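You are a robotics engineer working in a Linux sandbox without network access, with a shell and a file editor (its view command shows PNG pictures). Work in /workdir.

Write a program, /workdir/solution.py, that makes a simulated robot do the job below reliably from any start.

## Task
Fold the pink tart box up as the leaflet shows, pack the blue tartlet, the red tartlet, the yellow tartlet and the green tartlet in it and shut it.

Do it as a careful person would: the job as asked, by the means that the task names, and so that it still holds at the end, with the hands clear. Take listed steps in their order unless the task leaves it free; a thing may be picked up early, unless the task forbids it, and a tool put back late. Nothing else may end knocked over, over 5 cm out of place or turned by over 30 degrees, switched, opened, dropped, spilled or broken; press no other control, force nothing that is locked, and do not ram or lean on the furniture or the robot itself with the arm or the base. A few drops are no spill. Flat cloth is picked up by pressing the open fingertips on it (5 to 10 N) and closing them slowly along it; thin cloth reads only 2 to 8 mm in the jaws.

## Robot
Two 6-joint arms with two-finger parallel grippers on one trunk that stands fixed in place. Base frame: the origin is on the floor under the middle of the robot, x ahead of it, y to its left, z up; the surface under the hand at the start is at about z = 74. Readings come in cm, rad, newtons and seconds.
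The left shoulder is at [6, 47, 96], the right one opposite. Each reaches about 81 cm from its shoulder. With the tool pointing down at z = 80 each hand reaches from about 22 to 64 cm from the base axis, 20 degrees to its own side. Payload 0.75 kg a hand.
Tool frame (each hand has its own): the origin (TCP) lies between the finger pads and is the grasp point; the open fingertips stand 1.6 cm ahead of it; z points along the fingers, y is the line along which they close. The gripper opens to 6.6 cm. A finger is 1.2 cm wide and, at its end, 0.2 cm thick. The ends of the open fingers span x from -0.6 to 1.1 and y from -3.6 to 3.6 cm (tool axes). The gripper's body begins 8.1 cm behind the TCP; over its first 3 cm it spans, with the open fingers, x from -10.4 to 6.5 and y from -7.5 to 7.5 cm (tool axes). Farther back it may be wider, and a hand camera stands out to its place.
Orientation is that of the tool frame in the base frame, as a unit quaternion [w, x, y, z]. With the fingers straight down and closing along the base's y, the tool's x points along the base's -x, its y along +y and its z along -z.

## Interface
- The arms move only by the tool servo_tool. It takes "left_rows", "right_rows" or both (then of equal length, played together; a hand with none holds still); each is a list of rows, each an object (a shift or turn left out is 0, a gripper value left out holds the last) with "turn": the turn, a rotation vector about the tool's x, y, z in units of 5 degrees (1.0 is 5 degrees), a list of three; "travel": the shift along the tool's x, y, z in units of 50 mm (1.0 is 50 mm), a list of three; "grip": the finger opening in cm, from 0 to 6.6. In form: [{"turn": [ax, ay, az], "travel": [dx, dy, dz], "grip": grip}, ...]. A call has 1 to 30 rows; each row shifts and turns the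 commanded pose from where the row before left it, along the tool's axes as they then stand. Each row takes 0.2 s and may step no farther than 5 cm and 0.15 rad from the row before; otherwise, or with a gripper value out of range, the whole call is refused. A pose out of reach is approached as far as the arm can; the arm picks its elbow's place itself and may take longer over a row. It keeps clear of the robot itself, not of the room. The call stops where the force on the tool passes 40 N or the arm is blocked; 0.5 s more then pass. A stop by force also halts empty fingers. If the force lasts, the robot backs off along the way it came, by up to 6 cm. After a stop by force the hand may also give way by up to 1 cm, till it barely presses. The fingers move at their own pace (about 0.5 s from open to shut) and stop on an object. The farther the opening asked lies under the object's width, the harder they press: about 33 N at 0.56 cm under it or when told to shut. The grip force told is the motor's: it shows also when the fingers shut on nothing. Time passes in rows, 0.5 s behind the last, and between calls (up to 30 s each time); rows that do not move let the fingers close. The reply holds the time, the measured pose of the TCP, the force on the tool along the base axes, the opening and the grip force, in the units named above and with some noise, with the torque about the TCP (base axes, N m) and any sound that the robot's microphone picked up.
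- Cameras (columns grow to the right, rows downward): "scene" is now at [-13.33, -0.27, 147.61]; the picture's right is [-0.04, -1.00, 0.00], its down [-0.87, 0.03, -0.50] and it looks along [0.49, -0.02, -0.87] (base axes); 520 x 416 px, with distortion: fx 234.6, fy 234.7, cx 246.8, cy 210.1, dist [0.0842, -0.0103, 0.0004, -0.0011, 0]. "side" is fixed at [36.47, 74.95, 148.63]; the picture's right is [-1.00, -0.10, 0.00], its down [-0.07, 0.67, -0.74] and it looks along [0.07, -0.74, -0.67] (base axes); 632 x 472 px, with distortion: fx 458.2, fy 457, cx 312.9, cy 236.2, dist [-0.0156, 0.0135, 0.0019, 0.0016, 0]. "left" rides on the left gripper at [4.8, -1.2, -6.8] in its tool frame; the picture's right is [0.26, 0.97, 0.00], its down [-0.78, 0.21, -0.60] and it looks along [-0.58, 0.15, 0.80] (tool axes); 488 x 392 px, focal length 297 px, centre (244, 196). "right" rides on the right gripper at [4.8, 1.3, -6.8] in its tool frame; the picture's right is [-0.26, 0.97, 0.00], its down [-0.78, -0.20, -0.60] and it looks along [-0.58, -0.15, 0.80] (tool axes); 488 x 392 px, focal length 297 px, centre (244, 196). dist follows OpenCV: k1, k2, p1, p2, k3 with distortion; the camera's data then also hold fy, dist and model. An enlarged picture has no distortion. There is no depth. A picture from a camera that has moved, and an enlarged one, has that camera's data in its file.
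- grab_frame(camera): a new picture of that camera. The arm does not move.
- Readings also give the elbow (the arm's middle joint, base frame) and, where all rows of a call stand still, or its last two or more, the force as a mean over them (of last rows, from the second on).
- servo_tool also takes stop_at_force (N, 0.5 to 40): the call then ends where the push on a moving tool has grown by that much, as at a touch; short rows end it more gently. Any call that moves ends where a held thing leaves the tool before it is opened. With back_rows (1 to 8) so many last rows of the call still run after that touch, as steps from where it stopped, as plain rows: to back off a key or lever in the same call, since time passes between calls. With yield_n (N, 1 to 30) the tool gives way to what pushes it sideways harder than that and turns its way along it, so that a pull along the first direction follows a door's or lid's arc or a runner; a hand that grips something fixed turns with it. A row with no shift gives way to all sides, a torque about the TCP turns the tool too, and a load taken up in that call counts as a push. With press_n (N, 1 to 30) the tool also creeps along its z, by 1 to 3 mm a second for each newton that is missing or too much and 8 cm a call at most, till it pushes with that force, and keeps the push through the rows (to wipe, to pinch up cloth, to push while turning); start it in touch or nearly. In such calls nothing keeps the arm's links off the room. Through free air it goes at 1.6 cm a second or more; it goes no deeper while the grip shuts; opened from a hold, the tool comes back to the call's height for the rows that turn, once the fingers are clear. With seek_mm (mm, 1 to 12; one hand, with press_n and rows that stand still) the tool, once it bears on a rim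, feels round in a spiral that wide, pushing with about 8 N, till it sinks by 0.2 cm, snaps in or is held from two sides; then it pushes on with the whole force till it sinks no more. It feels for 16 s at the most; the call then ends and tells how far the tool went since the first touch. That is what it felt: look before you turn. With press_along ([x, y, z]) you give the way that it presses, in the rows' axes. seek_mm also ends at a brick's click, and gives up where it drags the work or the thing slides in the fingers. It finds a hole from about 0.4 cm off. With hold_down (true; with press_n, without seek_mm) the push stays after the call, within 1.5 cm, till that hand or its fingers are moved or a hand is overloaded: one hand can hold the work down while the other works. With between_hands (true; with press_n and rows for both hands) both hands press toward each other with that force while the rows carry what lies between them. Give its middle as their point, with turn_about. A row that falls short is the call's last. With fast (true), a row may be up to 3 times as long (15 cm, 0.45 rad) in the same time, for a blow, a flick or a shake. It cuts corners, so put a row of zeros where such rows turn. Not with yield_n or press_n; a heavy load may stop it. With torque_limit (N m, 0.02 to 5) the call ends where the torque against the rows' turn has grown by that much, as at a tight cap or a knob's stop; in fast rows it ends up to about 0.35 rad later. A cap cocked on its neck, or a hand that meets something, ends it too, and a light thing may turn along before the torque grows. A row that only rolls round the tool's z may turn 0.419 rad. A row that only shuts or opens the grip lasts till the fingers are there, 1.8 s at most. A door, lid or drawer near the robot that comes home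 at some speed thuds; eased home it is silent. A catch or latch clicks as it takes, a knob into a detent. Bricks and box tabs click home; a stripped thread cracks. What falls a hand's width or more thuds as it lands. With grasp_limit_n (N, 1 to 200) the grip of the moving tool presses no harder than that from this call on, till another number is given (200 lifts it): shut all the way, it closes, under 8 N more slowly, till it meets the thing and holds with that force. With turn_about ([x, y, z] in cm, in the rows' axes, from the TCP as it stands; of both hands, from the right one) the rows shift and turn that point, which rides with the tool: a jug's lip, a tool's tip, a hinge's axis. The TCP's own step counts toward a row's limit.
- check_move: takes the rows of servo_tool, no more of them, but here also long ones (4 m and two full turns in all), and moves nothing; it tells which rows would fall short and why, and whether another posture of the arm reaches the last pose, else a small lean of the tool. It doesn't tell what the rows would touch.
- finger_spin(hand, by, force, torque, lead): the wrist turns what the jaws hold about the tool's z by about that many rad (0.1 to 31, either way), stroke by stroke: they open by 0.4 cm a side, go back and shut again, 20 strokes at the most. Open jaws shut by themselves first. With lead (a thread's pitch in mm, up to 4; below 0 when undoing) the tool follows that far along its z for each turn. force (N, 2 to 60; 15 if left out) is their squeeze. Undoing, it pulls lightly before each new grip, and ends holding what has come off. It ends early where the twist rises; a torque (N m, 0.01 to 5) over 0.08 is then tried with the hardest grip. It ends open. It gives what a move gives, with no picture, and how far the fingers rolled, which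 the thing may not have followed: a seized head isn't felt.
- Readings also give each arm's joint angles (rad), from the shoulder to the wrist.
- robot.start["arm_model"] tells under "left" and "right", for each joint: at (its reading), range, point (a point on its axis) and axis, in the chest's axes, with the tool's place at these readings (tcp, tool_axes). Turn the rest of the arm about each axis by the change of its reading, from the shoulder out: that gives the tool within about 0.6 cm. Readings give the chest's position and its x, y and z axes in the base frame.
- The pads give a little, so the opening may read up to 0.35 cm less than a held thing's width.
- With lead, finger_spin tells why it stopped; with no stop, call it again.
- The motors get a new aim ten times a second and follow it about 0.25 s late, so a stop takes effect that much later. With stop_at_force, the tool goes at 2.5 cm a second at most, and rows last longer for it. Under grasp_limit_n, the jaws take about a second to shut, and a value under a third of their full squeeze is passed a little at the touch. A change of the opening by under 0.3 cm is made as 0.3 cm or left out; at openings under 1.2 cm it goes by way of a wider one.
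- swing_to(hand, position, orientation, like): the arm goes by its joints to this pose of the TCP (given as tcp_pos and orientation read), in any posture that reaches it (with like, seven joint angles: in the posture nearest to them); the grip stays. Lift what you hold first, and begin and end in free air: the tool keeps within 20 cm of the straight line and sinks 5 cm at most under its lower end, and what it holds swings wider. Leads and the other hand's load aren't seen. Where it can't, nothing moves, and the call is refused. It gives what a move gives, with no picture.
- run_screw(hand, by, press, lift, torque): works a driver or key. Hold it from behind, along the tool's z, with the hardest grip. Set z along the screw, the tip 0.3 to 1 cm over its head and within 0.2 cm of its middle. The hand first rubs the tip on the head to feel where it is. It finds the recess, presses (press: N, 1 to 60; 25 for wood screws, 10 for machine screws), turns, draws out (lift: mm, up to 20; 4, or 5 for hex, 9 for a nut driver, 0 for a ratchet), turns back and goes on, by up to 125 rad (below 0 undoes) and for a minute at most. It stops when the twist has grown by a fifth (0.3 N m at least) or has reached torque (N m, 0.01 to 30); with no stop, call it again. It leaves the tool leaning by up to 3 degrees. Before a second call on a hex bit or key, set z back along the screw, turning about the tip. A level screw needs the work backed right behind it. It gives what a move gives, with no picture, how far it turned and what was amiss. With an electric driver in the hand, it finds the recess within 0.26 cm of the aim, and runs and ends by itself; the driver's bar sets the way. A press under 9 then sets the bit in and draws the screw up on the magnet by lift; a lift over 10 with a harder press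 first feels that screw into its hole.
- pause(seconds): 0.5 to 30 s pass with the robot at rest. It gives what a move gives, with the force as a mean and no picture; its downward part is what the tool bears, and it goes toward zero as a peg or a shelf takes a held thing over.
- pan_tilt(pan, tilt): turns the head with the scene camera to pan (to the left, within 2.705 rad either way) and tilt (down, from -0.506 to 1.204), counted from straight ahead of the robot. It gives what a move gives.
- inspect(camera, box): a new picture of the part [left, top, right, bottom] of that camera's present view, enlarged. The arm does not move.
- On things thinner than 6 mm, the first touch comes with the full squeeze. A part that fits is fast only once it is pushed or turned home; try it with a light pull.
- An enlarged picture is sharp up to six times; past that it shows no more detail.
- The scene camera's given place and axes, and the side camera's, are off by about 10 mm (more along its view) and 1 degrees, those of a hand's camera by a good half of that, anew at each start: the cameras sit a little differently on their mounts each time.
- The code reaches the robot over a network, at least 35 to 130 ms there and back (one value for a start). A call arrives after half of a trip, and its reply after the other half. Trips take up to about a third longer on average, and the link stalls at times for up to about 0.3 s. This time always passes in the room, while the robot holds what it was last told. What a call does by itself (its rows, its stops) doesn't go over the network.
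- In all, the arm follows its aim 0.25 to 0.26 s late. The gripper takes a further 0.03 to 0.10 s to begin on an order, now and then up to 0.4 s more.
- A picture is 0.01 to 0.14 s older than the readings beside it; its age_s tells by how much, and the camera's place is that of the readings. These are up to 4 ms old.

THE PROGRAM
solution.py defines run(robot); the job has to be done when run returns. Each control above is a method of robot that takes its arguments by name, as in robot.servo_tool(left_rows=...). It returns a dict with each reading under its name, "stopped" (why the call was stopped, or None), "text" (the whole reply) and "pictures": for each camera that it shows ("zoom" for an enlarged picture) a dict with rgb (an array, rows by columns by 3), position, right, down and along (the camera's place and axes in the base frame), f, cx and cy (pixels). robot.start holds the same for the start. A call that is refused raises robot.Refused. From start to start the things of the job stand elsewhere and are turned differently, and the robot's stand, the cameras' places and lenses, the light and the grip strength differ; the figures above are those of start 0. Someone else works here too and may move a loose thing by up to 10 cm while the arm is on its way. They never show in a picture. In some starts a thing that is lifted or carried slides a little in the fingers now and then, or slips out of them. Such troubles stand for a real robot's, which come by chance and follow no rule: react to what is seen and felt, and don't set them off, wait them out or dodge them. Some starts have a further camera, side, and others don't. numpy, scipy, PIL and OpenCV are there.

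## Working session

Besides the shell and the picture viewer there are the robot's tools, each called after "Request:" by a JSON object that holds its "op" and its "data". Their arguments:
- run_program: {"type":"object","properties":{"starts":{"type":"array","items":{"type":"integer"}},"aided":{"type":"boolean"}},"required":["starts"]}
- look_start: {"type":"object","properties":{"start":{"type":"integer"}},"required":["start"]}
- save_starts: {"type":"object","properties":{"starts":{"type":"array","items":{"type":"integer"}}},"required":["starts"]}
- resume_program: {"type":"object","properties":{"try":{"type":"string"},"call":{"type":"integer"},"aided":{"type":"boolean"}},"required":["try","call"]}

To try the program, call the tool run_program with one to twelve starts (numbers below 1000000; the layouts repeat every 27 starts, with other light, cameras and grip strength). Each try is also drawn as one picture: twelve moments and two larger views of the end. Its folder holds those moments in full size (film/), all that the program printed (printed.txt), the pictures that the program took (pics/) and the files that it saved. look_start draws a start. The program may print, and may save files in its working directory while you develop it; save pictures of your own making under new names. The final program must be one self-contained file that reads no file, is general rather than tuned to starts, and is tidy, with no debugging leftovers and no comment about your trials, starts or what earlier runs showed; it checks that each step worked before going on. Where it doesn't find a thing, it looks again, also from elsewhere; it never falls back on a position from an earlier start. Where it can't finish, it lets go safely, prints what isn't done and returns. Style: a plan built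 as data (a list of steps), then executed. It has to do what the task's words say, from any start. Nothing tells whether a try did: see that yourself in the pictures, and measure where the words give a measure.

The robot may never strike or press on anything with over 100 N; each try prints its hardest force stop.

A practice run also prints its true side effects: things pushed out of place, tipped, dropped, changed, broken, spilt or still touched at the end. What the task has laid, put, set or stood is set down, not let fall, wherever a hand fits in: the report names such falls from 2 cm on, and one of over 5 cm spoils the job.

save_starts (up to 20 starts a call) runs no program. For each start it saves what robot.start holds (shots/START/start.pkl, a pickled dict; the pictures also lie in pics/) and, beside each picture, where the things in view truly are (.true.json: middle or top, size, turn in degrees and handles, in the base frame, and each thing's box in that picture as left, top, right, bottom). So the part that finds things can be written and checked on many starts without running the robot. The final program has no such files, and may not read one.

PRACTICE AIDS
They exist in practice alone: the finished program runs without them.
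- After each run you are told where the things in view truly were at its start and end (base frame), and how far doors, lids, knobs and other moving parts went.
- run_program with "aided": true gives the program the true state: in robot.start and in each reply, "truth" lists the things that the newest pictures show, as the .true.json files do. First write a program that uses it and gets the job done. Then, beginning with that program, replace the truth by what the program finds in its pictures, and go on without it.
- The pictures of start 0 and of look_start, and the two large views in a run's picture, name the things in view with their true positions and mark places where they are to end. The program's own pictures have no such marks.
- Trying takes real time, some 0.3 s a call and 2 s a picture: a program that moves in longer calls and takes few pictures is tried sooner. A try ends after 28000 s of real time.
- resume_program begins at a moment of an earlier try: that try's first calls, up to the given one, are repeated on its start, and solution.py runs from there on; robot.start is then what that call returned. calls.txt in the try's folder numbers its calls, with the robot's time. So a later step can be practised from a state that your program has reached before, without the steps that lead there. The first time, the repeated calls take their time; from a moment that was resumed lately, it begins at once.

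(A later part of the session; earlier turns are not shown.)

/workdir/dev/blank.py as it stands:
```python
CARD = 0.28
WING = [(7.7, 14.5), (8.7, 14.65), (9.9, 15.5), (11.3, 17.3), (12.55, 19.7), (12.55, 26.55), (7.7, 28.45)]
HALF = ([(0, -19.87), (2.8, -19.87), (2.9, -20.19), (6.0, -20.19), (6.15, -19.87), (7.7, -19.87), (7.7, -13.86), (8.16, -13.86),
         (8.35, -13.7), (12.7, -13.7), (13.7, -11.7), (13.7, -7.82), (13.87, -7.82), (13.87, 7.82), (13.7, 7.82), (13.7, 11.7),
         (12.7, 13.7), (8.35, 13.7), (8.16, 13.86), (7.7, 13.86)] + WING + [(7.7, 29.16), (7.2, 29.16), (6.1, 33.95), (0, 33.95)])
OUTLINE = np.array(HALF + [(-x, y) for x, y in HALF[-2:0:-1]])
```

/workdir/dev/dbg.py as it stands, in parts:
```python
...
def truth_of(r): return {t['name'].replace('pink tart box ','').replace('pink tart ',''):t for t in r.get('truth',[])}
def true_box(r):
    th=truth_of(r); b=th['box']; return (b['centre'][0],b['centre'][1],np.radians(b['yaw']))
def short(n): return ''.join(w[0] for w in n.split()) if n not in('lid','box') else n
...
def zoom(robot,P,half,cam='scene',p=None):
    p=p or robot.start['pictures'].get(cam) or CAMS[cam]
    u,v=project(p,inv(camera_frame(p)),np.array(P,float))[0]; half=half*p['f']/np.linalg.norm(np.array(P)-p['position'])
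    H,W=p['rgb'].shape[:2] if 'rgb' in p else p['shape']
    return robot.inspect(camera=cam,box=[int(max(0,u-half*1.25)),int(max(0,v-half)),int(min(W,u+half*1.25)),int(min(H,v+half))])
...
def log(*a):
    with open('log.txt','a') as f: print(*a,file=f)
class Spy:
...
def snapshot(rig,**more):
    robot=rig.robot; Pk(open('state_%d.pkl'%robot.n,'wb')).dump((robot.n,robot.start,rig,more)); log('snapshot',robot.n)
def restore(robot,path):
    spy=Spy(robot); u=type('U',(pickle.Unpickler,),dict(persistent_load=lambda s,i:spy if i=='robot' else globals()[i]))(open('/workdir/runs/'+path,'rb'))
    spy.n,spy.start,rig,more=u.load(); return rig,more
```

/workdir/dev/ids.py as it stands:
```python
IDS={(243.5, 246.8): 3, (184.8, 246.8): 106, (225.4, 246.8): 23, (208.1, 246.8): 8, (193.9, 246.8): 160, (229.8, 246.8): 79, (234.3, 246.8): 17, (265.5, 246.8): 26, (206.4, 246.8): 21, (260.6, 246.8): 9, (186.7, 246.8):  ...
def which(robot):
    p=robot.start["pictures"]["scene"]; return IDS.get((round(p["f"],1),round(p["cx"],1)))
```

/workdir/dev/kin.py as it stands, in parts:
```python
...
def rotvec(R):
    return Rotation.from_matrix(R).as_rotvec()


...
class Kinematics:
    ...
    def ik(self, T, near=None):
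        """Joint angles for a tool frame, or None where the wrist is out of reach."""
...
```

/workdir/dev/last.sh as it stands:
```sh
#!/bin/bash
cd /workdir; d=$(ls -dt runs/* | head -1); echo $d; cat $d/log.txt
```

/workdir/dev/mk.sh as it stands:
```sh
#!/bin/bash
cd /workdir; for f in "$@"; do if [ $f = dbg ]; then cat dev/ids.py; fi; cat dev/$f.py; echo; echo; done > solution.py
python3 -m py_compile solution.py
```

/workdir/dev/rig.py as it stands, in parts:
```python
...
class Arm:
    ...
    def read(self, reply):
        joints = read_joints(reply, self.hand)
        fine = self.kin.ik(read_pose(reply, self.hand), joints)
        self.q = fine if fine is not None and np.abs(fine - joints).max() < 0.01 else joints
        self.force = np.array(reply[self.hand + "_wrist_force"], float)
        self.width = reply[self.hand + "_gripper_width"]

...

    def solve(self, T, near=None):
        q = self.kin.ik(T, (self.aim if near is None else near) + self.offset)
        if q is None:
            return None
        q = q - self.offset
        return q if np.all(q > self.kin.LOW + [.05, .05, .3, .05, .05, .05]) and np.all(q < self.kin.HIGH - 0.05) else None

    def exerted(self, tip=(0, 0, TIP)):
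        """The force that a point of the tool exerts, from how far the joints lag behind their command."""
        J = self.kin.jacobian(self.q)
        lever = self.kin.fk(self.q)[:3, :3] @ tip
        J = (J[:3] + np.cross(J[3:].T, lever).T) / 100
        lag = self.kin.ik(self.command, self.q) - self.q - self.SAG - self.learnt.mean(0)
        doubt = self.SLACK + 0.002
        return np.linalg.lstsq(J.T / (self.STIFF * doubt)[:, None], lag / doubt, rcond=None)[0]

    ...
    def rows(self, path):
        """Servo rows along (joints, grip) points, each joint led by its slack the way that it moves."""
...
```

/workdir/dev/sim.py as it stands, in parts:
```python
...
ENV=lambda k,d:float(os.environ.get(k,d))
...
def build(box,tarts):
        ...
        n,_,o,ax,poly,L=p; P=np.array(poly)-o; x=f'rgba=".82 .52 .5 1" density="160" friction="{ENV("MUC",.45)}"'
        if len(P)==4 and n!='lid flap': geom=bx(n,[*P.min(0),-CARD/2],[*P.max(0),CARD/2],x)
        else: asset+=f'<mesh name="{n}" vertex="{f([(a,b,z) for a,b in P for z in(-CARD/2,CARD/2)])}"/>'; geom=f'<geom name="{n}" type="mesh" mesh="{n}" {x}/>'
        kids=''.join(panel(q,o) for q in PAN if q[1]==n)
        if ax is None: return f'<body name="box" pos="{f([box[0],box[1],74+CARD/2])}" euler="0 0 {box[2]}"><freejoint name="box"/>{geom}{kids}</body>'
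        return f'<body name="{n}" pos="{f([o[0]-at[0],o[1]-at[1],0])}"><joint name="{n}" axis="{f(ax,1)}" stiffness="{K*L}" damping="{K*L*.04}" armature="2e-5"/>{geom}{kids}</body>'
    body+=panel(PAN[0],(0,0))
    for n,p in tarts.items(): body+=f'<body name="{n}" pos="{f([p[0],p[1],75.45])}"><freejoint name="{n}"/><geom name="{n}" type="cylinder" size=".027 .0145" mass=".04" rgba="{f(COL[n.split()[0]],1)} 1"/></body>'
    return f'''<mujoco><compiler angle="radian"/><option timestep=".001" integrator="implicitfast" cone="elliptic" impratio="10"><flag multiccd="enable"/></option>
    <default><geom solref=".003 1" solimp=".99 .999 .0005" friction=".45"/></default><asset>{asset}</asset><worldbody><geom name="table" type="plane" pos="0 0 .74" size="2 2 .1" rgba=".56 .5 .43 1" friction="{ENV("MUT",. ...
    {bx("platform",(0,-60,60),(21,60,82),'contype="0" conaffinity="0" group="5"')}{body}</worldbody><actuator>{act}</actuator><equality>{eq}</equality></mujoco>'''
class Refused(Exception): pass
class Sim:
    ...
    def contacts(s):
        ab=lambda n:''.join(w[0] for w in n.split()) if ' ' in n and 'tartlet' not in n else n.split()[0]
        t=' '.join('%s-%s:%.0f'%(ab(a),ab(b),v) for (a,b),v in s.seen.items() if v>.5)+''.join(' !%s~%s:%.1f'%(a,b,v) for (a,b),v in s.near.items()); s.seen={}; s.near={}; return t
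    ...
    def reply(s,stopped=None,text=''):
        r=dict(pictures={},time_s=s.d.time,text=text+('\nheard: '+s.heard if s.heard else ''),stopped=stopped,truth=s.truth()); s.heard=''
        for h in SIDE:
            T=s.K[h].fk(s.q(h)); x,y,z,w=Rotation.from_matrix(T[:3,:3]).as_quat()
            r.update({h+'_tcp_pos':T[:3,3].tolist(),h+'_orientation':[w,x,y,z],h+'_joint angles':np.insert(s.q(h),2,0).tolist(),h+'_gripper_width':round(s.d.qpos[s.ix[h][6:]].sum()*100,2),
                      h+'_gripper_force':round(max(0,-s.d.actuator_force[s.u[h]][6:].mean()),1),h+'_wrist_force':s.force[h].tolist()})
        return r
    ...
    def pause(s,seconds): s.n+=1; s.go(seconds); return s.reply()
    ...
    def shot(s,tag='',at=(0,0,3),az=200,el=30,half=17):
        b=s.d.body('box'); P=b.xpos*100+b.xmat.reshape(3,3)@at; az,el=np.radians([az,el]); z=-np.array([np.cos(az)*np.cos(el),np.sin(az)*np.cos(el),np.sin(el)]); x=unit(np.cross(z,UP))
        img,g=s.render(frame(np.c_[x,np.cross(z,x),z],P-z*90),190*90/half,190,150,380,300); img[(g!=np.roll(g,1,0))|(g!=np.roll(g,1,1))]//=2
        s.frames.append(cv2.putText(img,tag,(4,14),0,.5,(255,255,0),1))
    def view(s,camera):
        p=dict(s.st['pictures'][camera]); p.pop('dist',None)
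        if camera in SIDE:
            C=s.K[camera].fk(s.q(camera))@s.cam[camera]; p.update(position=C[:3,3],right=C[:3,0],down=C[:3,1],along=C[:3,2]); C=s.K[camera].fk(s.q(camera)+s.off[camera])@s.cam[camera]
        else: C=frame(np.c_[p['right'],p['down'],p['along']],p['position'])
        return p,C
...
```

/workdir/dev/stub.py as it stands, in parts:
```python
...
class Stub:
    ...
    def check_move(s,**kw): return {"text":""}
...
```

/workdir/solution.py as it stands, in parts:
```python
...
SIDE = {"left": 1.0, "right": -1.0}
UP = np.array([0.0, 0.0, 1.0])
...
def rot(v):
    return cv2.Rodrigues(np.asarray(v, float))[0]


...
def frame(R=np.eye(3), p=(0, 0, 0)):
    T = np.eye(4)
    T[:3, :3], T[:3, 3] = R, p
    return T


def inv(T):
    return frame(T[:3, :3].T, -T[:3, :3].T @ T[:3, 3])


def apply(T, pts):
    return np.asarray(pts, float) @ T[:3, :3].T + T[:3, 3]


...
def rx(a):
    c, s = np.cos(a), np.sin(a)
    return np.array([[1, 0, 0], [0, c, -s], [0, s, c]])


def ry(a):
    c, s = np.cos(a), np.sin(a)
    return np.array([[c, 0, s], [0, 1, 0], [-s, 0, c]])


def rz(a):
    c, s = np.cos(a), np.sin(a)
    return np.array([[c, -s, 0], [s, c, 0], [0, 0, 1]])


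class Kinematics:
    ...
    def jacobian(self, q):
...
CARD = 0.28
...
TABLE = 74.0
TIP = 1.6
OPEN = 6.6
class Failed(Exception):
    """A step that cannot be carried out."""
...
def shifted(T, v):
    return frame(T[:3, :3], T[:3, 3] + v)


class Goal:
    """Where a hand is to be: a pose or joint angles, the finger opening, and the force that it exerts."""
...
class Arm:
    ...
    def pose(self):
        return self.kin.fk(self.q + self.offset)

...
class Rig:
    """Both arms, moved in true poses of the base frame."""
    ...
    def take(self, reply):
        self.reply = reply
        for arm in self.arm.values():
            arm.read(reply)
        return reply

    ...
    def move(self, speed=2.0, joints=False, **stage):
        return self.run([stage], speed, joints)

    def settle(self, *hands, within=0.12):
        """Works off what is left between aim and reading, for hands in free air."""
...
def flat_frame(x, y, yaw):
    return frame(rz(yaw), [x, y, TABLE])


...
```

View /workdir/pics/t.png

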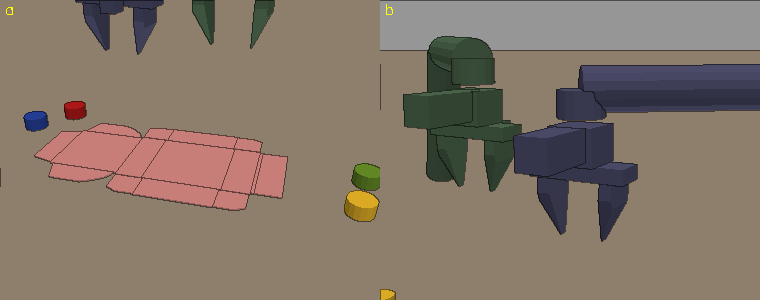

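```bash
cd /workdir
cat > dev/moves.py <<'E'
X, Y = np.eye(3)[:2]
MID = CARD / 2
HALF_TIP = 0.55


def stance(toward_x=0.0, toward_y=0.0, roll=0.0):
    """A tool that points down, rolled (0: closing along y), its wrist then leant toward y and toward x; in degrees."""
    a, b, c = np.radians([toward_x, toward_y, roll])
    return ry(a) @ rx(-b) @ rz(c) @ ry(np.pi)


def arc(out, angle):
    """The direction of a panel that lay along out and is raised by angle (degrees)."""
    return out * np.cos(np.radians(angle)) + UP * np.sin(np.radians(angle))


class Bench:
    """Moves given in the box's frame: y to the lid, x away from the robot, mirrored where the lid lies to the right."""

    def __init__(self, rig, B):
        self.rig = rig
        self.mirror = np.diag([1.0, np.sign(B[0, 0]), 1.0, 1.0])
        self.front, self.back = ("right", "left") if B[0, 0] > 0 else ("left", "right")
        self.B = B @ np.diag([np.sign(B[0, 0]), 1.0, 1.0, 1.0])

    def goal(self, R, point, grip=0.0, finger=None, push=(0, 0, 0)):
        """The tool turned as R, with the lowest corner of a fingertip (the one toward finger, else the middle) at point."""
        y = 0.0 if finger is None else np.sign(R[:, 1] @ finger) * grip / 2
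        tip = np.array([-HALF_TIP * np.clip(R[2, 0] * 10, -1, 1), y, TIP])
        goal = Goal(self.B @ frame(R, point - R @ tip) @ self.mirror, grip, self.B[:3, :3] @ push)
        goal.tip = self.mirror[:3, :3] @ tip
        return goal

    def where(self, hand, goal):
        """Where the point that a goal places truly is."""
        return apply(inv(self.B) @ self.rig.arm[hand].pose(), goal.tip)

    def run(self, hand, goals, speed=2.0, rows=1):
        if not self.rig.run([{hand: goal, "rows": rows} for goal in goals], speed):
            raise Failed(f"the {hand} hand was stopped")

    def rise(self, hand, height=14.0, grip=None):
        arm = self.rig.arm[hand]
        T = arm.goal()
        self.run(hand, [Goal(shifted(T, UP * max(TABLE + height - T[2, 3], 0)), grip)], 3.0)

    def park(self, hand):
        self.rise(hand)
        s = SIDE[hand]
        self.rig.move(3.5, True, **{hand: Goal(frame(stance(-10, 10 * s, -45 * s), [32, 30 * s, TABLE + 22]))})

    def hover(self, hand, goal, gap=1.0, height=12.0):
        """Comes down from above to rest a gap over a goal."""
        T = goal.at
        if not self.rig.move(3.5, True, **{hand: Goal(shifted(T, UP * max(TABLE + height - T[2, 3], gap)), goal.grip)}):
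            raise Failed(f"the {hand} hand was stopped")
        self.run(hand, [Goal(shifted(T, UP * gap))])
        self.rig.settle(hand)

    def plant(self, hand, goal, force):
        self.run(hand, [goal, Goal(push=-UP * force)], rows=3)

    def hold(self, hand, R, x, y, force=14.0):
        goal = self.goal(R, [x, y, CARD])
        self.hover(hand, goal)
        self.plant(hand, goal, force)

    def insist(self, hand, goal, normal, times=4, wait=1.5):
        """Changes the push along a normal until the fingertip rests at its goal."""
        arm, n = self.rig.arm[hand], self.B[:3, :3] @ normal
        for _ in range(times):
            self.rig.take(self.rig.robot.pause(seconds=wait))
            miss = (apply(goal.at, goal.tip) - apply(arm.pose(), goal.tip)) @ n
            give = ((arm.kin.jacobian(arm.q)[:3].T @ n) ** 2 / arm.STIFF).sum() / 100
            note(self, "insist %.2f %.1f" % (miss, arm.push @ n), hand, goal)
            if abs(miss) > 0.08:
                self.run(hand, [Goal(push=arm.push + n * np.clip(miss / give, -3, 3))], rows=2)

    def pry(self, hand, R, hinge, out, width):
        """Lifts a flat panel's edge: pinches it between hinge and edge, and rocks the hand over the inner fingertip."""
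        axis, spare = np.cross(out, UP), min(OPEN - width, 1.2)
        pivot = hinge - out * spare / 2 + UP * MID

        def at(angle, grip, force=0.0):
            return self.goal(rot(axis * np.radians(angle - 3)) @ R, pivot, grip, -out, -UP * force)
        squeeze = width + spare / 2 - 0.3
        self.hover(hand, at(0, width + spare))
        self.plant(hand, at(0, width + spare), 10)
        note(self, "planted", hand, at(0, width + spare))
        self.run(hand, [at(0, squeeze, 10)], rows=4)
        note(self, "pinched", hand, at(0, squeeze))
        self.run(hand, [at(a, squeeze, 10) for a in range(3, 31, 3)])
        note(self, "pried", hand, at(30, squeeze), shot=1)
        self.rig.take(self.rig.robot.pause(seconds=4))
        self.run(hand, [at(30, width + spare, 3), at(0, width + spare)], rows=3)
        note(self, "let go", hand, at(0, width + spare))

    def sweep(self, hand, R, hinge, out, width, angle, force):
        """Takes a pried panel round its hinge with the outer finger, and holds it there till the crease has set."""
        def at(a):
            along, normal = arc(out, a), arc(out, a + 90)
            early = np.clip((90 - a) / 45, 0, 1)
            if a < 90:
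                point = hinge + along * (width - early) - UP * 1.3 + out * 0.1
            else:
                point = hinge + along * (width - 1.3) - normal * MID
            point[2] = max(point[2], 0.2)
            return self.goal(R, point, 4.5, out, normal * force * min(a / 90, 1))
        self.run(hand, [self.goal(R, hinge + out * (width + 0.6) + UP * 1.0, 4.5, out), self.goal(R, hinge + out * (width + 0.6) + UP * 0.1, 4.5, out), at(15)], 0.6)
        note(self, "met", hand, at(15))
        self.run(hand, [at(a) for a in np.arange(21, 90, 7.0)])
        note(self, "up", hand, at(84))
        self.run(hand, [at(a) for a in np.linspace(90, angle, 9)])
        self.insist(hand, at(angle), arc(out, angle + 90))
        note(self, "set", hand, at(angle), shot=1)
        self.run(hand, [at(a) for a in np.linspace(angle, 100, 5)] + [self.goal(R, hinge + out * 1.5 + UP * (width - 0.5), 4.5, out)])
        self.rise(hand)
        note(self, "free")
E
cat >> dev/dbg.py <<'E'
LOCAL='LOCAL' in os.environ; MUTE=os.environ.get('MUTE','').split(',')
def note(b,tag,hand=None,goal=None,shot=0,**view):
    rig=b.rig; robot=rig.robot; s=''
    if LOCAL and shot: robot._r.shot(tag,**view)
    if not LOCAL and shot>1: zoom(robot,apply(b.B,view.get('at',[0,0,3])),view.get('half',15),view.get('cam','side'))
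    if tag.split()[0] in MUTE: return
    if goal is not None:
        p=b.where(hand,goal); e=p-apply(inv(b.B)@goal.at,goal.tip)
        s='at %.1f,%.1f,%.2f e %.1f,%.1f,%.1f g%.2f/%.0f'%(*p,*e,rig.arm[hand].width,rig.reply[hand+'_gripper_force'])
    th=truth_of(rig.reply); x=th.get('box'); pose='' if not x else '%.1f,%.1f,%.0f'%(*x['centre'][:2],x['yaw'])+(' t%d'%x['tilt'] if x['tilt'] else '')
    ang={short(k):round(t['now']) for k,t in sorted(th.items()) if 'now' in t}; ang['box']=pose; old=getattr(b,'_ang',{}); b._ang=dict(old,**ang)
    log('#%d'%robot.n,tag,s,'|',' '.join('%s=%s'%kv for kv in ang.items() if kv[1]!=old.get(kv[0],0)),'| '+robot._r.contacts() if LOCAL else '')
def true_frame(rig): return flat_frame(*true_box(rig.reply))
E
cat > dev/e9.py <<'E'
def run(robot):
    if LOCAL: robot=Spy(robot); rig=Rig(robot); B=true_frame(rig)
    else: rig,m=restore(robot,'016_start25/state_15.pkl'); robot=rig.robot; B=m['B']
    b=Bench(rig,B); F,K=b.front,b.back
    b.park(F); b.hold(K,stance(-10,45,-90),0,3); note(b,'held')
    for s in(1,-1):
        R=stance(0,-35,90); hinge=np.array([s*8.16,-3,MID])
        b.pry(F,R,hinge,s*X,5.71); b.sweep(F,R,hinge,s*X,5.71,150,4.5)
    note(b,'end',shot=2)
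    if not LOCAL: snapshot(rig,B=B)
E
dev/mk.sh kin blank rig calib moves dbg e9 && BOX="(38.5,-3,0)" python3 dev/sim.py 25
```

```text
#5 held  | box=38.5,-3.0,0 | Lfm-box:15
#8 planted at 7.7,-3.0,0.31 e 0.0,-0.0,0.0 g6.55/0 |  | Lfm-box:15 Rfm-table:12
#9 pinched at 8.0,-3.0,0.27 e 0.3,-0.0,-0.0 g5.97/5 | box=38.5,-3.0,-0 | Rfm-table:8 Lfm-box:15 Rfp-box:9 Rfm-rs:7
#10 pried at 7.9,-3.0,0.36 e 0.2,-0.0,0.1 g5.83/0 | rs=31 | Lfm-box:14 Rfp-box:9 Rfm-rs:6
#12 let go at 7.8,-3.1,0.36 e 0.1,-0.1,0.1 g6.59/0 | rs=15 | Lfm-box:14 Rfp-box:9 Rfm-rs:2 Rfm-table:1
#13 met at 13.6,-3.0,0.93 e 0.8,-0.0,0.7 g4.53/1 | rs=18 | Lfm-box:14 Rfp-rs:2 Rfm-rs:3
#14 up at 9.2,-3.0,4.93 e 0.3,-0.0,0.5 g4.54/2 | rs=81 | Lfm-box:14 Rfm-rs:3
#16 insist 2.46 4.5 at 6.5,-3.1,4.13 e 2.0,-0.1,1.7 g4.57/3 | rbe=-9 rfe=-9 rs=114 | Lfm-box:15 Rfm-rs:9 box-rfe:46 box-rbe:50 fw-rfe:10 bw-rbe:11
#18 insist 2.30 7.5 at 6.4,-3.1,3.97 e 2.0,-0.1,1.5 g4.59/4 | rbe=-11 rfe=-11 rs=116 | Lfm-box:14 Rfm-rs:11 box-rfe:71 box-rbe:77 fw-rfe:5 bw-rbe:5
#20 insist 2.17 10.5 at 6.4,-3.1,3.83 e 2.0,-0.1,1.4 g4.61/5 | rbe=-13 rfe=-12 | Lfm-box:15 Rfm-rs:14 box-rfe:92 box-rbe:99 fw-rfe:3 bw-rbe:2
#22 insist 1.98 13.5 at 6.3,-3.1,3.65 e 1.9,-0.1,1.2 g4.62/6 | rbe=-26 rfe=-24 rs=118 | Lfm-box:15 Rfm-rs:16 box-rfe:116 box-rbe:118 fw-rfe:1
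#23 set at 5.9,-3.1,3.30 e 1.4,-0.1,0.8 g4.60/5 | rbe=-57 rfe=-56 rs=127 box=38.4,-3.0,-0 | Lfm-box:15 Rfm-rs:18 box-rfe:141 box-rbe:139
#25 free  | rbe=0 rfe=0 rs=70 box=38.1,-3.2,-2 | Lfm-box:27 Rfm-rs:13 box-rfe:98 box-rbe:98
#28 planted at -7.7,-2.9,0.53 e 0.0,0.1,0.2 g6.60/0 | lfe=1 | Lfm-box:15 Rfp-ls:17 !Rfp~platform:0.0 !Rrail~platform:-1.5
#29 pinched at -8.4,-2.8,0.42 e -0.7,0.2,0.1 g5.89/2 |  | Lfm-box:15 Rfp-ls:17 !Rrail~platform:-1.6 !Rfp~platform:0.2
#30 pried at -8.3,-2.8,0.35 e -0.6,0.2,0.1 g5.78/0 | lfe=0 box=38.2,-3.1,-2 | Lfm-box:14 Rfp-ls:14 Rfm-box:21 !Rrail~platform:-1.4 !Lmount~Rmount:0.0 !Rfp~platform:0.0
#32 let go at -7.7,-2.9,0.62 e 0.0,0.1,0.3 g6.61/0 |  | Lfm-box:15 Rfm-box:16 Rfp-ls:4 !Lmount~Rmount:0.0 !Rrail~platform:-1.5 !Rfp~platform:0.1
#33 met at -12.8,-2.9,0.28 e 0.0,0.1,0.1 g4.50/0 |  | Lfm-box:15 Rfp-ls:1 Rfm-box:4 !Rrail~platform:-1.7 !Rfp~platform:0.0
#34 up at -6.5,-3.7,4.87 e 2.3,-0.7,0.5 g4.50/0 |  | Lfm-box:15 !Rrail~platform:-0.6
#36 insist -0.98 4.5 at -3.5,-3.8,1.88 e 0.9,-0.8,-0.6 g4.50/0 |  | Lfm-box:15
#38 insist -0.67 1.5 at -4.0,-3.5,1.96 e 0.5,-0.5,-0.5 g4.50/0 |  | Lfm-box:15 !Lmount~Rmount:1.4
#40 insist -0.24 -1.5 at -4.7,-3.0,2.04 e -0.3,-0.0,-0.4 g4.50/0 |  | Lfm-box:15 !Lmount~Rmount:1.1
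#42 insist -0.07 -2.7 at -5.0,-2.9,2.07 e -0.5,0.1,-0.4 g4.50/0 |  | Lfm-box:15 !Lmount~Rmount:1.0
#42 set at -5.0,-2.9,2.07 e -0.5,0.1,-0.4 g4.50/0 |  | 
#44 free  |  | Lfm-box:15 !Lmount~Rmount:1.2
#44 end  |  | 
== sim 25 time 87 calls 44 pics 0 real 13
```

```bash
cd /workdir && for r in 009_start24 010_start24 011_start24; do echo $r; cut -c1-190 runs/$r/printed.txt | tail -12; done
```

```text
009_start24
l aim [-0.  6. -2.] is [-0.12  6.86  1.13] F [ 1.79 -1.27  2.6 ]  
r aim [-15.5  -3.   -0.5] is [-12.27  -4.33   5.11] F [-1.7  -4.47  2.3 ]  
r aim [-14.5  -3.   -0.3] is [-11.29  -4.89   5.  ] F [ 0.5   7.34 -4.4 ]  
r aim [-14.   -3.   -0.3] is [-10.81  -4.96   4.94] F [-0.18  6.44 -3.7 ]  
r aim [-13.5  -3.   -0.3] is [-10.17  -4.97   4.94] F [ 0.5  3.7 -3.1]  [41.1, -7.4, 74.1] -7.0 t0 | 
r aim [-13.   -3.   -0.3] is [-9.82 -4.97  4.98] F [-0.37  6.31 -1.6 ]  
r aim [-12.5  -3.   -0.3] is [-9.49 -5.09  4.89] F [ 0.19  4.47 -0.7 ]  [41.1, -7.4, 74.1] -7.0 t0 | 
r aim [-12.54  -3.     0.38] is [-9.72 -5.56  5.26] F [ 1.7  6.7 -5.4]  [41.1, -7.4, 74.1] -7.0 t0 | 
r aim [-12.49  -3.     0.76] is [-9.62 -5.76  5.59] F [ 1.37  7.66 -4.7 ]  [41.1, -7.4, 74.1] -7.0 t0 | 
r aim [-12.29  -3.     1.5 ] is [-9.36 -5.96  6.33] F [ 1.62  6.58 -4.5 ]  [41.1, -7.4, 74.1] -7.0 t0 | 
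r aim [-11.76  -3.     2.52] is [-8.76 -6.26  7.33] F [ 0.97  6.9  -3.8 ]  [41.1, -7.4, 74.1] -7.0 t0 | 
r aim [-10.99  -3.     3.37] is [-7.97 -6.76  7.95] F [ 1.56  6.98 -3.5 ]  [41.1, -7.4, 74.1] -7.0 t0 | 
010_start24
[ 1.44  0.48  2.1  -1.51  0.85  0.87] [ 1.44  0.48  2.11 -1.51  0.86  0.88] [ 0.83  0.75  1.43  0.62  0.52 -0.96]
l aim [-8.75 18.83 13.37] is [-8.69 18.83 13.27] F [ 6.6  -5.45 -0.9 ]  
r aim [-4.56 -3.21 13.7 ] is [-4.48 -3.21 13.56] F [ 5.23  6.77 -0.4 ]  
   #13 servo_tool ["right hand out of reach, approached as far as the arm can: row 21 (row 21: the arm would meet the robot's body; short by 0.4 cm and 0.052 rad)"]
l aim [0. 6. 5.] is [-1.54  7.21  6.38] F [-7.55  5.02  1.1 ]  
r aim [-15.5  -3.    5. ] is [-12.34  -4.45   5.55] F [0.79 2.33 2.1 ]  
   #14 servo_tool ["right hand out of reach, approached as far as the arm can: row 1 (row 1: the arm would meet the robot's body; short by 0.7 cm and 0.017 rad)"]
   #15 servo_tool ["right hand out of reach, approached as far as the arm can: row 1 (row 1: the arm would meet the robot's body; short by 1.4 cm and 0.035 rad)"]
   #16 servo_tool ["right hand out of reach, approached as far as the arm can: row 1 (row 1: the arm would meet the robot's body; short by 1.7 cm and 0.052 rad)"]
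   #17 servo_tool ["right hand out of reach, approached as far as the arm can: row 1 (row 1: the arm would meet the robot's body; short by 1.8 cm and 0.052 rad)"]
l aim [-0.   6.   1.5] is [0.11 7.13 4.1 ] F [-6.26  4.39  2.  ]  
r aim [-15.5  -3.    1.5] is [-12.36  -4.57   5.41] F [ 0.05 -1.1   2.4 ]  [41.1, -7.4, 74.1] -7.0 t0 | 
011_start24
#22 l aim [-0.  7. -1.] is [0.38 6.65 0.97] F [-8.63  5.47 13.1 ] 
#23 l aim [-0.   7.  -1.5] is [0.55 6.5  0.96] F [-7.82  6.89 16.  ] 
#24 l aim [-0.  7. -2.] is [0.65 6.39 0.95] F [-9.37  7.89 18.8 ] 
#25 r aim [-14.2  -3.   -0.2] is [-14.17  -3.58   2.83] F [-0.56 -1.09 -2.6 ] 
#26 r aim [-13.7  -3.   -0.2] is [-13.7   -3.57   2.92] F [-2.  -2.3  2.5] 
#27 r aim [-13.2  -3.   -0.2] is [-13.16  -3.74   2.84] F [-2.32 -5.87  2.7 ] 
#29 r aim [-12.7  -3.   -0.2] is [-12.64  -3.74   2.93] F [-3.14 -6.49  3.1 ] [41.6, -8.1, 74.1] -7.0 t0 | 
#31 r aim [-12.64  -3.     0.39] is [-12.5   -3.75   3.4 ] F [ 0.19 -1.39 -4.1 ] [41.6, -8.1, 74.1] -7.0 t0 | 
#33 r aim [-12.59  -3.     0.78] is [-12.36  -3.61   3.84] F [-0.9  -1.54 -4.8 ] [41.7, -8.1, 74.1] -7.0 t0 | 
#35 r aim [-12.39  -3.     1.54] is [-12.17  -3.39   4.66] F [-0.39 -2.28 -4.9 ] [41.7, -8.1, 74.1] -7.0 t0 | 
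#37 r aim [-11.85  -3.     2.58] is [-11.54  -3.43   5.76] F [-0.67 -1.   -4.5 ] [41.7, -8.1, 74.1] -7.0 t0 | 
#39 r aim [-11.05  -3.     3.45] is [-10.67  -3.26   6.7 ] F [-0.36 -1.77 -4.5 ] [41.7, -8.1, 74.1] -7.0 t0 | 
```

```bash
cd /workdir && python3 - <<'E'
s=open('dev/sim.py').read()
s=s.replace("</equality></mujoco>","</equality><contact>{ex}</contact></mujoco>").replace("    return f'''<mujoco>","    ex=''.join(f'<exclude body1=\"{a} {e} ear\" body2=\"{b}\"/>' for a in('left','right') for e in('front','back') for b in ['box']+([e+' wall'] if ENV('NOEW',0) else []))\n    return f'''<mujoco>")
open('dev/sim.py','w').write(s)
E
sed -i 's/stance(-10,45,-90),0,3/stance(-10,38,0),0,3/; s/R=stance(0,-35,90)/R=stance(0,-35 if s>0 else -15,90)/' dev/e9.py
dev/mk.sh kin blank rig calib moves dbg e9 && NOEW=1 MUTE=insist,planted,let python3 dev/sim.py 25
```

```text
#5 held  | box=37.1,-6.0,5 | Lfp-box:17
#9 pinched at 8.0,-3.0,0.27 e 0.3,-0.0,-0.0 g5.99/6 |  | Lfp-box:16 Rfm-table:12 Rfp-box:9 Rfm-rs:8
#10 pried at 7.9,-3.0,0.37 e 0.2,-0.0,0.1 g5.85/0 | rs=31 | Lfp-box:15 Rfp-box:9 Rfm-rs:7
#13 met at 13.6,-3.1,0.93 e 0.8,-0.1,0.7 g4.53/1 | rs=17 | Lfp-box:15 Rfp-box:8 Rfm-rs:3 Rfm-table:1 Rfp-rs:2
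#14 up at 9.2,-3.1,4.94 e 0.3,-0.1,0.6 g4.54/2 | rs=81 | Lfp-box:15 Rfm-rs:3
#23 set at 4.3,-2.9,2.39 e -0.1,0.1,-0.1 g4.52/1 | rbe=1 rfe=1 rs=151 | Lfp-box:22 Rfm-rs:7
#25 free  | rbe=0 rfe=0 rs=90 | Lfp-box:15 Rfm-rs:4
#31 pinched at -8.0,-3.0,0.28 e -0.3,-0.0,-0.0 g5.89/2 |  | Lfp-box:15 Rfp-table:12 Rfm-box:12 Rfp-ls:2 !Rfp~platform:-1.1 !Rrail~platform:-0.1
#32 pried at -7.8,-2.9,0.36 e -0.1,0.1,0.1 g5.85/0 | ls=2 | Lfp-box:25 Rfp-ls:2 Rfm-box:13 Lrail-Rmount:13 Lfm-box:1 !Rrail~platform:0.2 !Rfp~platform:-0.5 !Lrail~Rmount:-0.0
#35 met at -12.7,-3.0,0.29 e 0.1,0.0,0.1 g4.50/0 | ls=0 | Lrail-Rmount:13 Lfp-box:26 Lfm-box:1 Rfm-box:8 Rfp-table:1 Rfm-ls:4 !Lrail~Rmount:-0.0 !Rfp~platform:-1.2 !Rrail~platform:-0.1
#36 up at -7.1,-3.5,4.68 e 1.8,-0.5,0.3 g4.50/0 | ls=2 | Lfp-box:14 !Rrail~platform:0.5
#45 set at -4.9,-2.7,2.15 e -0.5,0.3,-0.3 g4.50/0 |  | Lfp-box:14
#47 free  |  | Lfp-box:14
#47 end  |  | 
== sim 25 time 85 calls 47 pics 0 real 11
```

Request:
{"op": "resume_program", "data": {"try": "016_start25", "call": 15, "aided": true}}

```text
start 25: the program ran to its end; ended at 123 s after 54 calls; force stops 0; side effects: tartbox is still touched; picture: runs/024_start25/film.png
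truly, at the start (base frame, cm): pink tart box middle [37.1, -6.0, 74.1], turned 5.0 degrees; blue tartlet middle [40.7, 36.2, 75.4], turned -72.0 degrees; pink tart box inside top [37.1, -5.8, 74.3], turned 5.0 degrees; red tartlet middle [49.4, 30.6, 75.4], turned 43.0 degrees; yellow tartlet middle [31.8, -40.3, 75.4], turned 9.0 degrees; green tartlet middle [42.1, -41.3, 75.4], turned -137.0 degrees; pink tart box back wall middle [36.1, 5.0, 74.1], turned to -0.0 degrees (shut 90.0, open 0.0); pink tart box lid middle [35.2, 15.5, 74.1], turned to 0.0 degrees (shut 90.0, open 0.0); pink tart box left back ear middle [25.2, 3.8, 74.1], turned to 0.0 degrees (shut 90.0, open 0.0); pink tart box right back ear middle [47.1, 5.7, 74.1], turned to 0.0 degrees (shut 90.0, open 0.0); pink tart box left lid wing middle [25.3, 15.0, 74.1], turned to 0.0 degrees (shut 90.0, open 0.0); pink tart box right lid wing middle [45.1, 16.7, 74.1], turned to 0.0 degrees (shut 90.0, open 0.0); pink tart box left side middle [26.1, -6.9, 74.1], turned to -0.0 degrees (shut 90.0, open 0.0); pink tart box left front ear middle [27.1, -17.6, 74.1], turned to -0.0 degrees (shut 90.0, open 0.0); pink tart box front wall middle [38.0, -17.0, 74.1], turned to -0.0 degrees (shut 90.0, open 0.0); pink tart box wall top middle [38.3, -20.1, 74.1], turned to -0.0 degrees (shut 90.0, open 0.0)
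truly, at the end (base frame, cm): pink tart box middle [38.3, -5.5, 74.1], turned 8.0 degrees; blue tartlet middle [40.7, 36.2, 75.4], turned -72.0 degrees; pink tart box inside top [38.3, -5.3, 74.3], turned 8.0 degrees; red tartlet middle [49.4, 30.6, 75.4], turned 43.0 degrees; yellow tartlet middle [31.8, -40.3, 75.4], turned 9.0 degrees; green tartlet middle [42.1, -41.3, 75.4], turned -137.0 degrees; pink tart box back wall middle [36.8, 5.4, 74.1], turned to 0.1 degrees (shut 90.0, open 0.0); pink tart box right side middle [49.2, -3.9, 74.2], turned to 0.2 degrees (shut 90.0, open 0.0); pink tart box left side middle [27.4, -7.0, 74.5], turned to 7.3 degrees (shut 90.0, open 0.0); pink tart box right back ear middle [47.7, 6.7, 74.2], turned to 0.1 degrees (shut 90.0, open 0.0); pink tart box left back ear middle [25.9, 3.6, 74.5], turned to 0.1 degrees (shut 90.0, open 0.0); pink tart box front wall middle [39.9, -16.4, 74.2], turned to 0.9 degrees (shut 90.0, open 0.0); pink tart box left front ear middle [29.0, -17.7, 74.5], turned to 0.0 degrees (shut 90.0, open 0.0); pink tart box lid middle [35.3, 15.8, 74.2], turned to -0.1 degrees (shut 90.0, open 0.0); pink tart box right front ear middle [50.7, -14.6, 74.2], turned to -0.0 degrees (shut 90.0, open 0.0); pink tart box wall top middle [40.3, -19.6, 74.2], turned to -0.1 degrees (shut 90.0, open 0.0)
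truly, parts that move: pink tart box back wall turns from 90 (shut) to 0 (open) degrees: -0 at the start, -0 to 0.1 on the way, 0.1 at the end; pink tart box lid turns from 90 (shut) to 0 (open) degrees: 0 at the start, -0.1 to 0 on the way, -0.1 at the end; pink tart box left back ear turns from 90 (shut) to 0 (open) degrees: 0 at the start, 0 to 0.1 on the way, 0.1 at the end; pink tart box right back ear turns from 90 (shut) to 0 (open) degrees: 0 at the start, 0 to 0.1 on the way, 0.1 at the end; pink tart box left lid wing turns from 90 (shut) to 0 (open) degrees: 0 at the start, 0 to 0 on the way, 0 at the end; pink tart box right lid wing turns from 90 (shut) to 0 (open) degrees: 0 at the start, 0 to 0 on the way, 0 at the end; pink tart box left side turns from 90 (shut) to 0 (open) degrees: -0 at the start, -0 to 7.3 on the way, 7.3 at the end; pink tart box left front ear turns from 90 (shut) to 0 (open) degrees: -0 at the start, -0 to -0 on the way, 0 at the end
```

```bash
cd /workdir && dev/last.sh
```

```text
runs/024_start25
#23 held  | box=37.1,-6.0,5 
#29 planted at 7.6,-3.2,0.24 e -0.1,-0.2,-0.0 g6.53/0 |  
#30 pinched at 7.9,-3.2,0.17 e 0.2,-0.2,-0.1 g5.82/0 |  
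#31 pried at 7.7,-3.3,0.26 e -0.0,-0.3,-0.0 g5.76/0 |  
#33 let go at 7.5,-3.1,0.26 e -0.2,-0.1,-0.0 g6.56/0 |  
#34 met at 12.9,-3.1,0.26 e 0.1,-0.1,0.1 g4.48/0 |  
#35 up at 7.1,-1.9,4.27 e -1.7,1.1,-0.1 g4.48/0 |  
#37 insist -1.22 4.5 at 3.1,-2.9,1.79 e -1.3,0.1,-0.7 g4.48/0 |  
#39 insist -0.99 1.5 at 3.6,-3.2,1.80 e -0.8,-0.2,-0.7 g4.48/0 |  
#41 insist -0.58 -1.5 at 4.2,-3.5,1.92 e -0.2,-0.5,-0.5 g4.48/0 |  
#43 insist -0.24 -3.5 at 4.6,-3.7,2.06 e 0.2,-0.7,-0.4 g4.48/0 |  
#44 set at 4.8,-3.9,2.09 e 0.4,-0.9,-0.4 g4.48/0 |  
#46 free  |  
#52 planted at -7.7,-2.9,0.21 e 0.0,0.1,-0.1 g6.56/0 |  
#53 pinched at -7.9,-3.0,0.16 e -0.2,0.0,-0.1 g6.24/13 |  
#54 pried at -7.7,-3.0,0.27 e 0.0,0.0,-0.0 g5.82/0 | ls=6 box=37.2,-6.0,5 
#56 let go at -7.5,-3.0,0.38 e 0.2,0.0,0.1 g6.59/0 | box=37.3,-5.9,5 
#57 met at -13.7,-3.1,0.35 e -0.8,-0.1,0.1 g4.48/1 |  
#58 up at -7.1,-3.7,4.61 e 1.8,-0.7,0.2 g4.45/0 | fw=1 ls=7 box=38.3,-5.5,8 
#60 insist -0.70 4.5 at -3.7,-3.6,2.05 e 0.7,-0.6,-0.4 g4.45/0 |  
#62 insist -0.55 1.5 at -3.9,-3.3,2.13 e 0.5,-0.3,-0.3 g4.45/0 |  
#64 insist -0.28 -1.5 at -4.4,-2.8,2.17 e 0.0,0.2,-0.3 g4.45/0 |  
#66 insist -0.08 -3.3 at -4.7,-2.6,2.22 e -0.3,0.4,-0.2 g4.45/0 |  
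#66 set at -4.7,-2.6,2.22 e -0.3,0.4,-0.2 g4.45/0 |  
#68 free  |  
#69 end  |  
snapshot 69
```

```bash
cd /workdir && python3 - <<'E'
s=open('dev/moves.py').read()
a=s.index("        axis, spare = np.cross"); b=s.index("    def sweep")
s=s[:a]+'''        axis, wide = np.cross(out, UP), min(OPEN, width + 1.2)
        pivot = hinge + out * (width + 0.6 - wide) + UP * MID

        def at(angle, grip, force=0.0):
            return self.goal(rot(axis * np.radians(angle - 3)) @ R, pivot, grip, -out, -UP * force)
        self.hover(hand, at(0, wide))
        self.plant(hand, at(0, wide), 10)
        note(self, "planted", hand, at(0, wide))
        squeeze = lambda a: Goal(at(a, wide - 0.6, 10).at, wide - 1.6, -UP * 10)
        self.run(hand, [squeeze(0), Goal(push=-UP * 10)], rows=3, grasp_limit_n=8)
        g = lambda a: at(a, self.rig.arm[hand].width)
        note(self, "pinched", hand, g(0))
        for k in (0, 10, 20):
            self.run(hand, [squeeze(a + k) for a in range(2, 11, 2)])
            note(self, "pried", hand, g(k + 10), shot=k == 20)
        self.rig.take(self.rig.robot.pause(seconds=3))
        note(self, "pried", hand, g(30))
        self.run(hand, [at(30, wide, 3), at(0, wide)], rows=3, grasp_limit_n=200)
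        note(self, "let go", hand, at(0, wide))

'''+s[b:]
s=s.replace("def run(self, hand, goals, speed=2.0, rows=1):","def run(self, hand, goals, speed=2.0, rows=1, **options):").replace("for goal in goals], speed):","for goal in goals], speed, **options):")
open('dev/moves.py','w').write(s)
E
cat > dev/e9.py <<'E'
def run(robot):
    if LOCAL: robot=Spy(robot); rig=Rig(robot); B=true_frame(rig)
    else: rig,m=restore(robot,'016_start25/state_15.pkl'); robot=rig.robot; B=m['B']
    b=Bench(rig,B); F,K=b.front,b.back
    def pry(h,R,p,out,w):
        if not LOCAL: rig.reply=dict(rig.reply,truth=zoom(robot,apply(B,[0,7,0]),28,'side')['truth'])
        try: b.pry(h,R,np.array([*p,MID]),out,w)
        except Failed as e: log(e)
        b.rise(h,9,6.6)
    b.park(F); b.hold(K,stance(-10,48,0),0,4)
    pry(F,stance(0,-30,90),(8.16,-4),X,5.71); pry(F,stance(0,-15,90),(-8.16,-4),-X,5.71); pry(F,stance(-12,0,0),(0,-14.53),-Y,5.34)
    b.park(K); b.hold(F,stance(-15,-45,0),0,14.8)
    pry(K,stance(0,20,-90),(7.7,23.5),X,4.85); pry(K,stance(0,10,-90),(-7.7,23.5),-X,4.85); pry(K,stance(-5,0,0),(0,29.16),Y,4.79)
    note(b,'end',shot=2)
    if not LOCAL: snapshot(rig,B=B)
E
dev/mk.sh kin blank rig calib moves dbg e9 && NOEW=1 MUTE=insist,planted,pried,pinched python3 dev/sim.py 25
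```

```text
#14 let go at 8.0,-4.1,0.34 e 0.2,-0.1,0.1 g6.60/0 | rs=14 box=37.1,-6.1,5 | Lfp-box:17 Rfm-table:12 Rfp-box:6 Rfp-rs:9 Rfm-rs:11 !Lrail~table:0.3
#24 let go at -7.9,-4.0,0.36 e -0.0,0.0,0.1 g6.60/0 | ls=14 | Lfp-box:15 Rfp-table:14 Rfm-ls:14 Rfp-ls:11 Rfm-box:2 !Lrail~table:0.3 !Rfp~platform:-1.2 !Rrail~platform:-0.1 !Lrail~Rmount:0.0
#34 let go at 0.0,-13.9,0.36 e 0.0,-0.0,0.1 g6.54/0 | iw=14 box=37.1,-6.0,5 | Lfp-box:15 Rfm-table:14 Rfp-wt:14 Rfm-iw:10 Rfp-iw:11 !Lrail~table:0.3 !Rfp~platform:-1.1
#56 let go at 7.1,23.5,0.33 e 0.0,0.0,0.1 g6.05/0 | rlw=16 box=37.0,-5.5,5 | Lfp-box:14 Rfm-lid:16 Lfp-table:11 Lfm-lid:10 Lfp-rlw:10 Lfm-rlw:7 !Lrail~table:0.3
#66 let go at -7.2,23.5,0.32 e -0.1,-0.0,0.0 g6.05/0 | llw=14 box=37.0,-5.6,5 | Rfm-lid:24 Lfm-table:12 Lfp-lid:12 Lfm-llw:10 Lfp-llw:9 Lmount-Rrail:14 Rfp-lid:2 !Lfm~platform:-2.5 !Lcam~platform:0.0 !Lrail~platform:0.0 !Lmount~Rrail:-0.0
#76 let go at 0.2,28.7,0.32 e 0.2,0.2,0.0 g6.00/0 | lf=15 | Rfm-lid:16 Lfp-table:13 Lfm-lid:17 Lfp-lf:11 Lfm-lf:9 !Lfm~platform:-2.5
#77 end  |  | Rfm-lid:16
== sim 25 time 164 calls 77 pics 0 real 20
```

```bash
cd /workdir && sed -i 's/(21,60,82)/(19.3,60,82)/' dev/sim.py && sed -i 's/stance(-10,48,0),0,4/stance(-10,45,-90),0,3/; s/stance(0,-30,90)/stance(0,-30,-90)/; s/stance(0,-15,90)/stance(0,-15,-90)/; s/stance(-15,-45,0)/stance(-15,-45,90)/; s/stance(0,20,-90)/stance(0,20,90)/; s/stance(0,10,-90)/stance(0,10,90)/; s/stance(-5,0,0)/stance(-5,0,0)/' dev/e9.py && sed -i 's/(-7.7,23.5),-X,4.85);/(-7.7,23.5),-X,4.85) if 0 else 0;/' dev/e9.py && dev/mk.sh kin blank rig calib moves dbg e9 && NOEW=1 MUTE=insist,planted,pried,pinched python3 dev/sim.py 25
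```

```text
#14 let go at 8.0,-4.1,0.34 e 0.2,-0.1,0.1 g6.60/0 | rs=14 box=37.1,-6.0,5 | Lfm-box:16 Rfp-table:12 Rfm-box:5 Rfm-rs:9 Rfp-rs:11
#24 let go at -7.9,-4.0,0.36 e -0.0,0.0,0.1 g6.60/0 | ls=14 | Lfm-box:15 Rfm-table:14 Rfp-ls:14 Rfm-ls:11 Rfp-box:1 !Lmount~Rcam:1.0 !Rrail~platform:-0.1 !Rfm~platform:0.5
#34 let go at 0.0,-13.9,0.36 e 0.0,-0.0,0.1 g6.54/0 | iw=14 | Lfm-box:15 Rfm-table:14 Rfp-wt:14 Rfm-iw:10 Rfp-iw:11
== sim 25 time 77 calls 36 pics 0 real 10Traceback (most recent call last):
  File "/workdir/dev/sim.py", line 181, in <module>
    try: runpy.run_path('/workdir/solution.py')['run'](r)
         ~~~~~~~~~~~~~~~~~~~~~~~~~~~~~~~~~~~~~~~~~~~~~^^^
  File "/workdir/solution.py", line 640, in run
    b.park(K); b.hold(F,stance(-15,-45,90),0,14.8)
    ~~~~~~^^^
  File "/workdir/solution.py", line 498, in park
    self.rig.move(3.5, True, **{hand: Goal(frame(stance(-10, 10 * s, -45 * s), [32, 30 * s, TABLE + 22]))})
    ~~~~~~~~~~~~~^^^^^^^^^^^^^^^^^^^^^^^^^^^^^^^^^^^^^^^^^^^^^^^^^^^^^^^^^^^^^^^^^^^^^^^^^^^^^^^^^^^^^^^^^^
  File "/workdir/solution.py", line 288, in move
    return self.run([stage], speed, joints)
           ~~~~~~~~^^^^^^^^^^^^^^^^^^^^^^^^
  File "/workdir/solution.py", line 254, in run
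    legs = {hand: self.leg(hand, paths[hand][-1], stage.get(hand), n, joints) for hand in hands}
                  ~~~~~~~~^^^^^^^^^^^^^^^^^^^^^^^^^^^^^^^^^^^^^^^^^^^^^^^^^^^
  File "/workdir/solution.py", line 276, in leg
    raise Failed(f"the {hand} arm does not reach {np.round(target[:3, 3])}")
<run_path>.Failed: the left arm does not reach [32. 30. 96.]
```

```bash
cd /workdir && python3 - <<'E'
s=open('dev/rig.py').read()
a=s.index("    def solve("); b=s.index("    def exerted")
s=s[:a]+'''    def solve(self, T, near=None):
        """Joint angles that put the tool truly at T with the wrist bent downward, or None."""
        q = self.kin.ik(T)
        if q is None:
            return None
        q = q - self.offset
        return q if np.all(q > self.kin.LOW + [.05, .05, .3, .05, 1.93, .05]) and np.all(q < self.kin.HIGH - 0.05) else None

'''+s[b:]
open('dev/rig.py','w').write(s)
E
dev/mk.sh kin blank rig calib moves dbg e9 && NOEW=1 MUTE=insist,planted,pried,pinched python3 dev/sim.py 25 2>&1 | tail -5
```

```text
#34 let go at 0.0,-13.9,0.36 e 0.0,-0.0,0.1 g6.54/0 | iw=14 | Lfm-box:15 Rfm-table:14 Rfp-wt:14 Rfm-iw:10 Rfp-iw:11
the left arm does not reach [44. 18. 77.]
#58 let go at 0.2,28.7,0.33 e 0.2,0.2,0.0 g5.99/0 | lf=15 rlw=5 box=37.0,-5.7,5 | Lfm-box:14 Rfp-lid:18 Lfm-table:14 Lfp-lid:11 Lfm-rlw:10 Lfp-rlw:7 Lfp-table:12 Lfm-lid:13 Lfp-lf:11 Lfm-lf:9
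#59 end  |  | Rfp-lid:15
== sim 25 time 126 calls 59 pics 0 real 14
```

```bash
cd /workdir && cat > dev/e9.py <<'E'
import re
def run(robot):
    if LOCAL: robot=Spy(robot); rig=Rig(robot); B=true_frame(rig)
    else: rig,m=restore(robot,'016_start25/state_15.pkl'); robot=rig.robot; B=m['B']
    b=Bench(rig,B); F,K=b.front,b.back
    def pry(h,R,p,out,w):
        if not LOCAL: rig.reply=dict(rig.reply,truth=zoom(robot,apply(B,[0,7,0]),28,'side')['truth'])
        try: b.pry(h,R,np.array([*p,MID]),out,w)
        except Failed as e: log(e)
        b.rise(h,9,6.6)
    b.park(F); b.park(K)
    if not LOCAL:
      for h,y,lean,c in(('right',-8,0,90),('right',-8,-30,90),('left',20,30,-90),('left',20,0,-90),('right',-8,0,0)):
        res=[]
        for x in(20,22,24,25,26,27,28):
            T=rig.arm[h].command; rows=[]
            for z in(92,75.6):
                U=frame(stance(0,lean,c),[x,y,z]); D=inv(T)@U; T=U; rows.append(dict(travel=(D[:3,3]/5).tolist(),turn=(np.degrees(rotvec(D[:3,:3]))/5).tolist()))
            t=robot._r.check_move(**{h+'_rows':rows})['text']; robot.n+=1; res.append((x,re.findall(r'short by ([\d.]+) cm',t)))
            if x==22 and lean==0 and c==90: log(t[:400])
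        log(h,y,lean,c,res)
    b.hold(K,stance(-10,45,-90),0,3)
    pry(F,stance(0,-30,-90),(8.16,-4),X,5.71); pry(F,stance(0,-15,-90),(-8.16,-4),-X,5.71); pry(F,stance(-12,0,0),(0,-14.53),-Y,5.34)
    b.park(K); b.hold(F,stance(-15,-45,90),0,14.8)
    pry(K,stance(0,30,-90),(7.7,23.5),X,4.85); pry(K,stance(-5,0,0),(0,29.16),Y,4.79)
    note(b,'end',shot=2)
    if not LOCAL: snapshot(rig,B=B)
E
dev/mk.sh kin blank rig calib moves dbg e9 && NOEW=1 MUTE=insist,planted,pried,pinched python3 dev/sim.py 25 2>&1 | tail -4
```

```text
the left arm does not reach [44. 19. 77.]
#58 let go at 0.0,28.6,0.34 e 0.0,-0.0,0.1 g5.99/0 | lf=15 rlw=5 box=37.0,-5.7,5 | Lfm-box:14 Rfp-lid:20 Lfp-table:14 Lfm-lid:14 Lfp-rlw:10 Lfm-rlw:8 Lfp-lf:11 Lfm-lf:10
#59 end  |  | Rfp-lid:15
== sim 25 time 122 calls 59 pics 0 real 14
```

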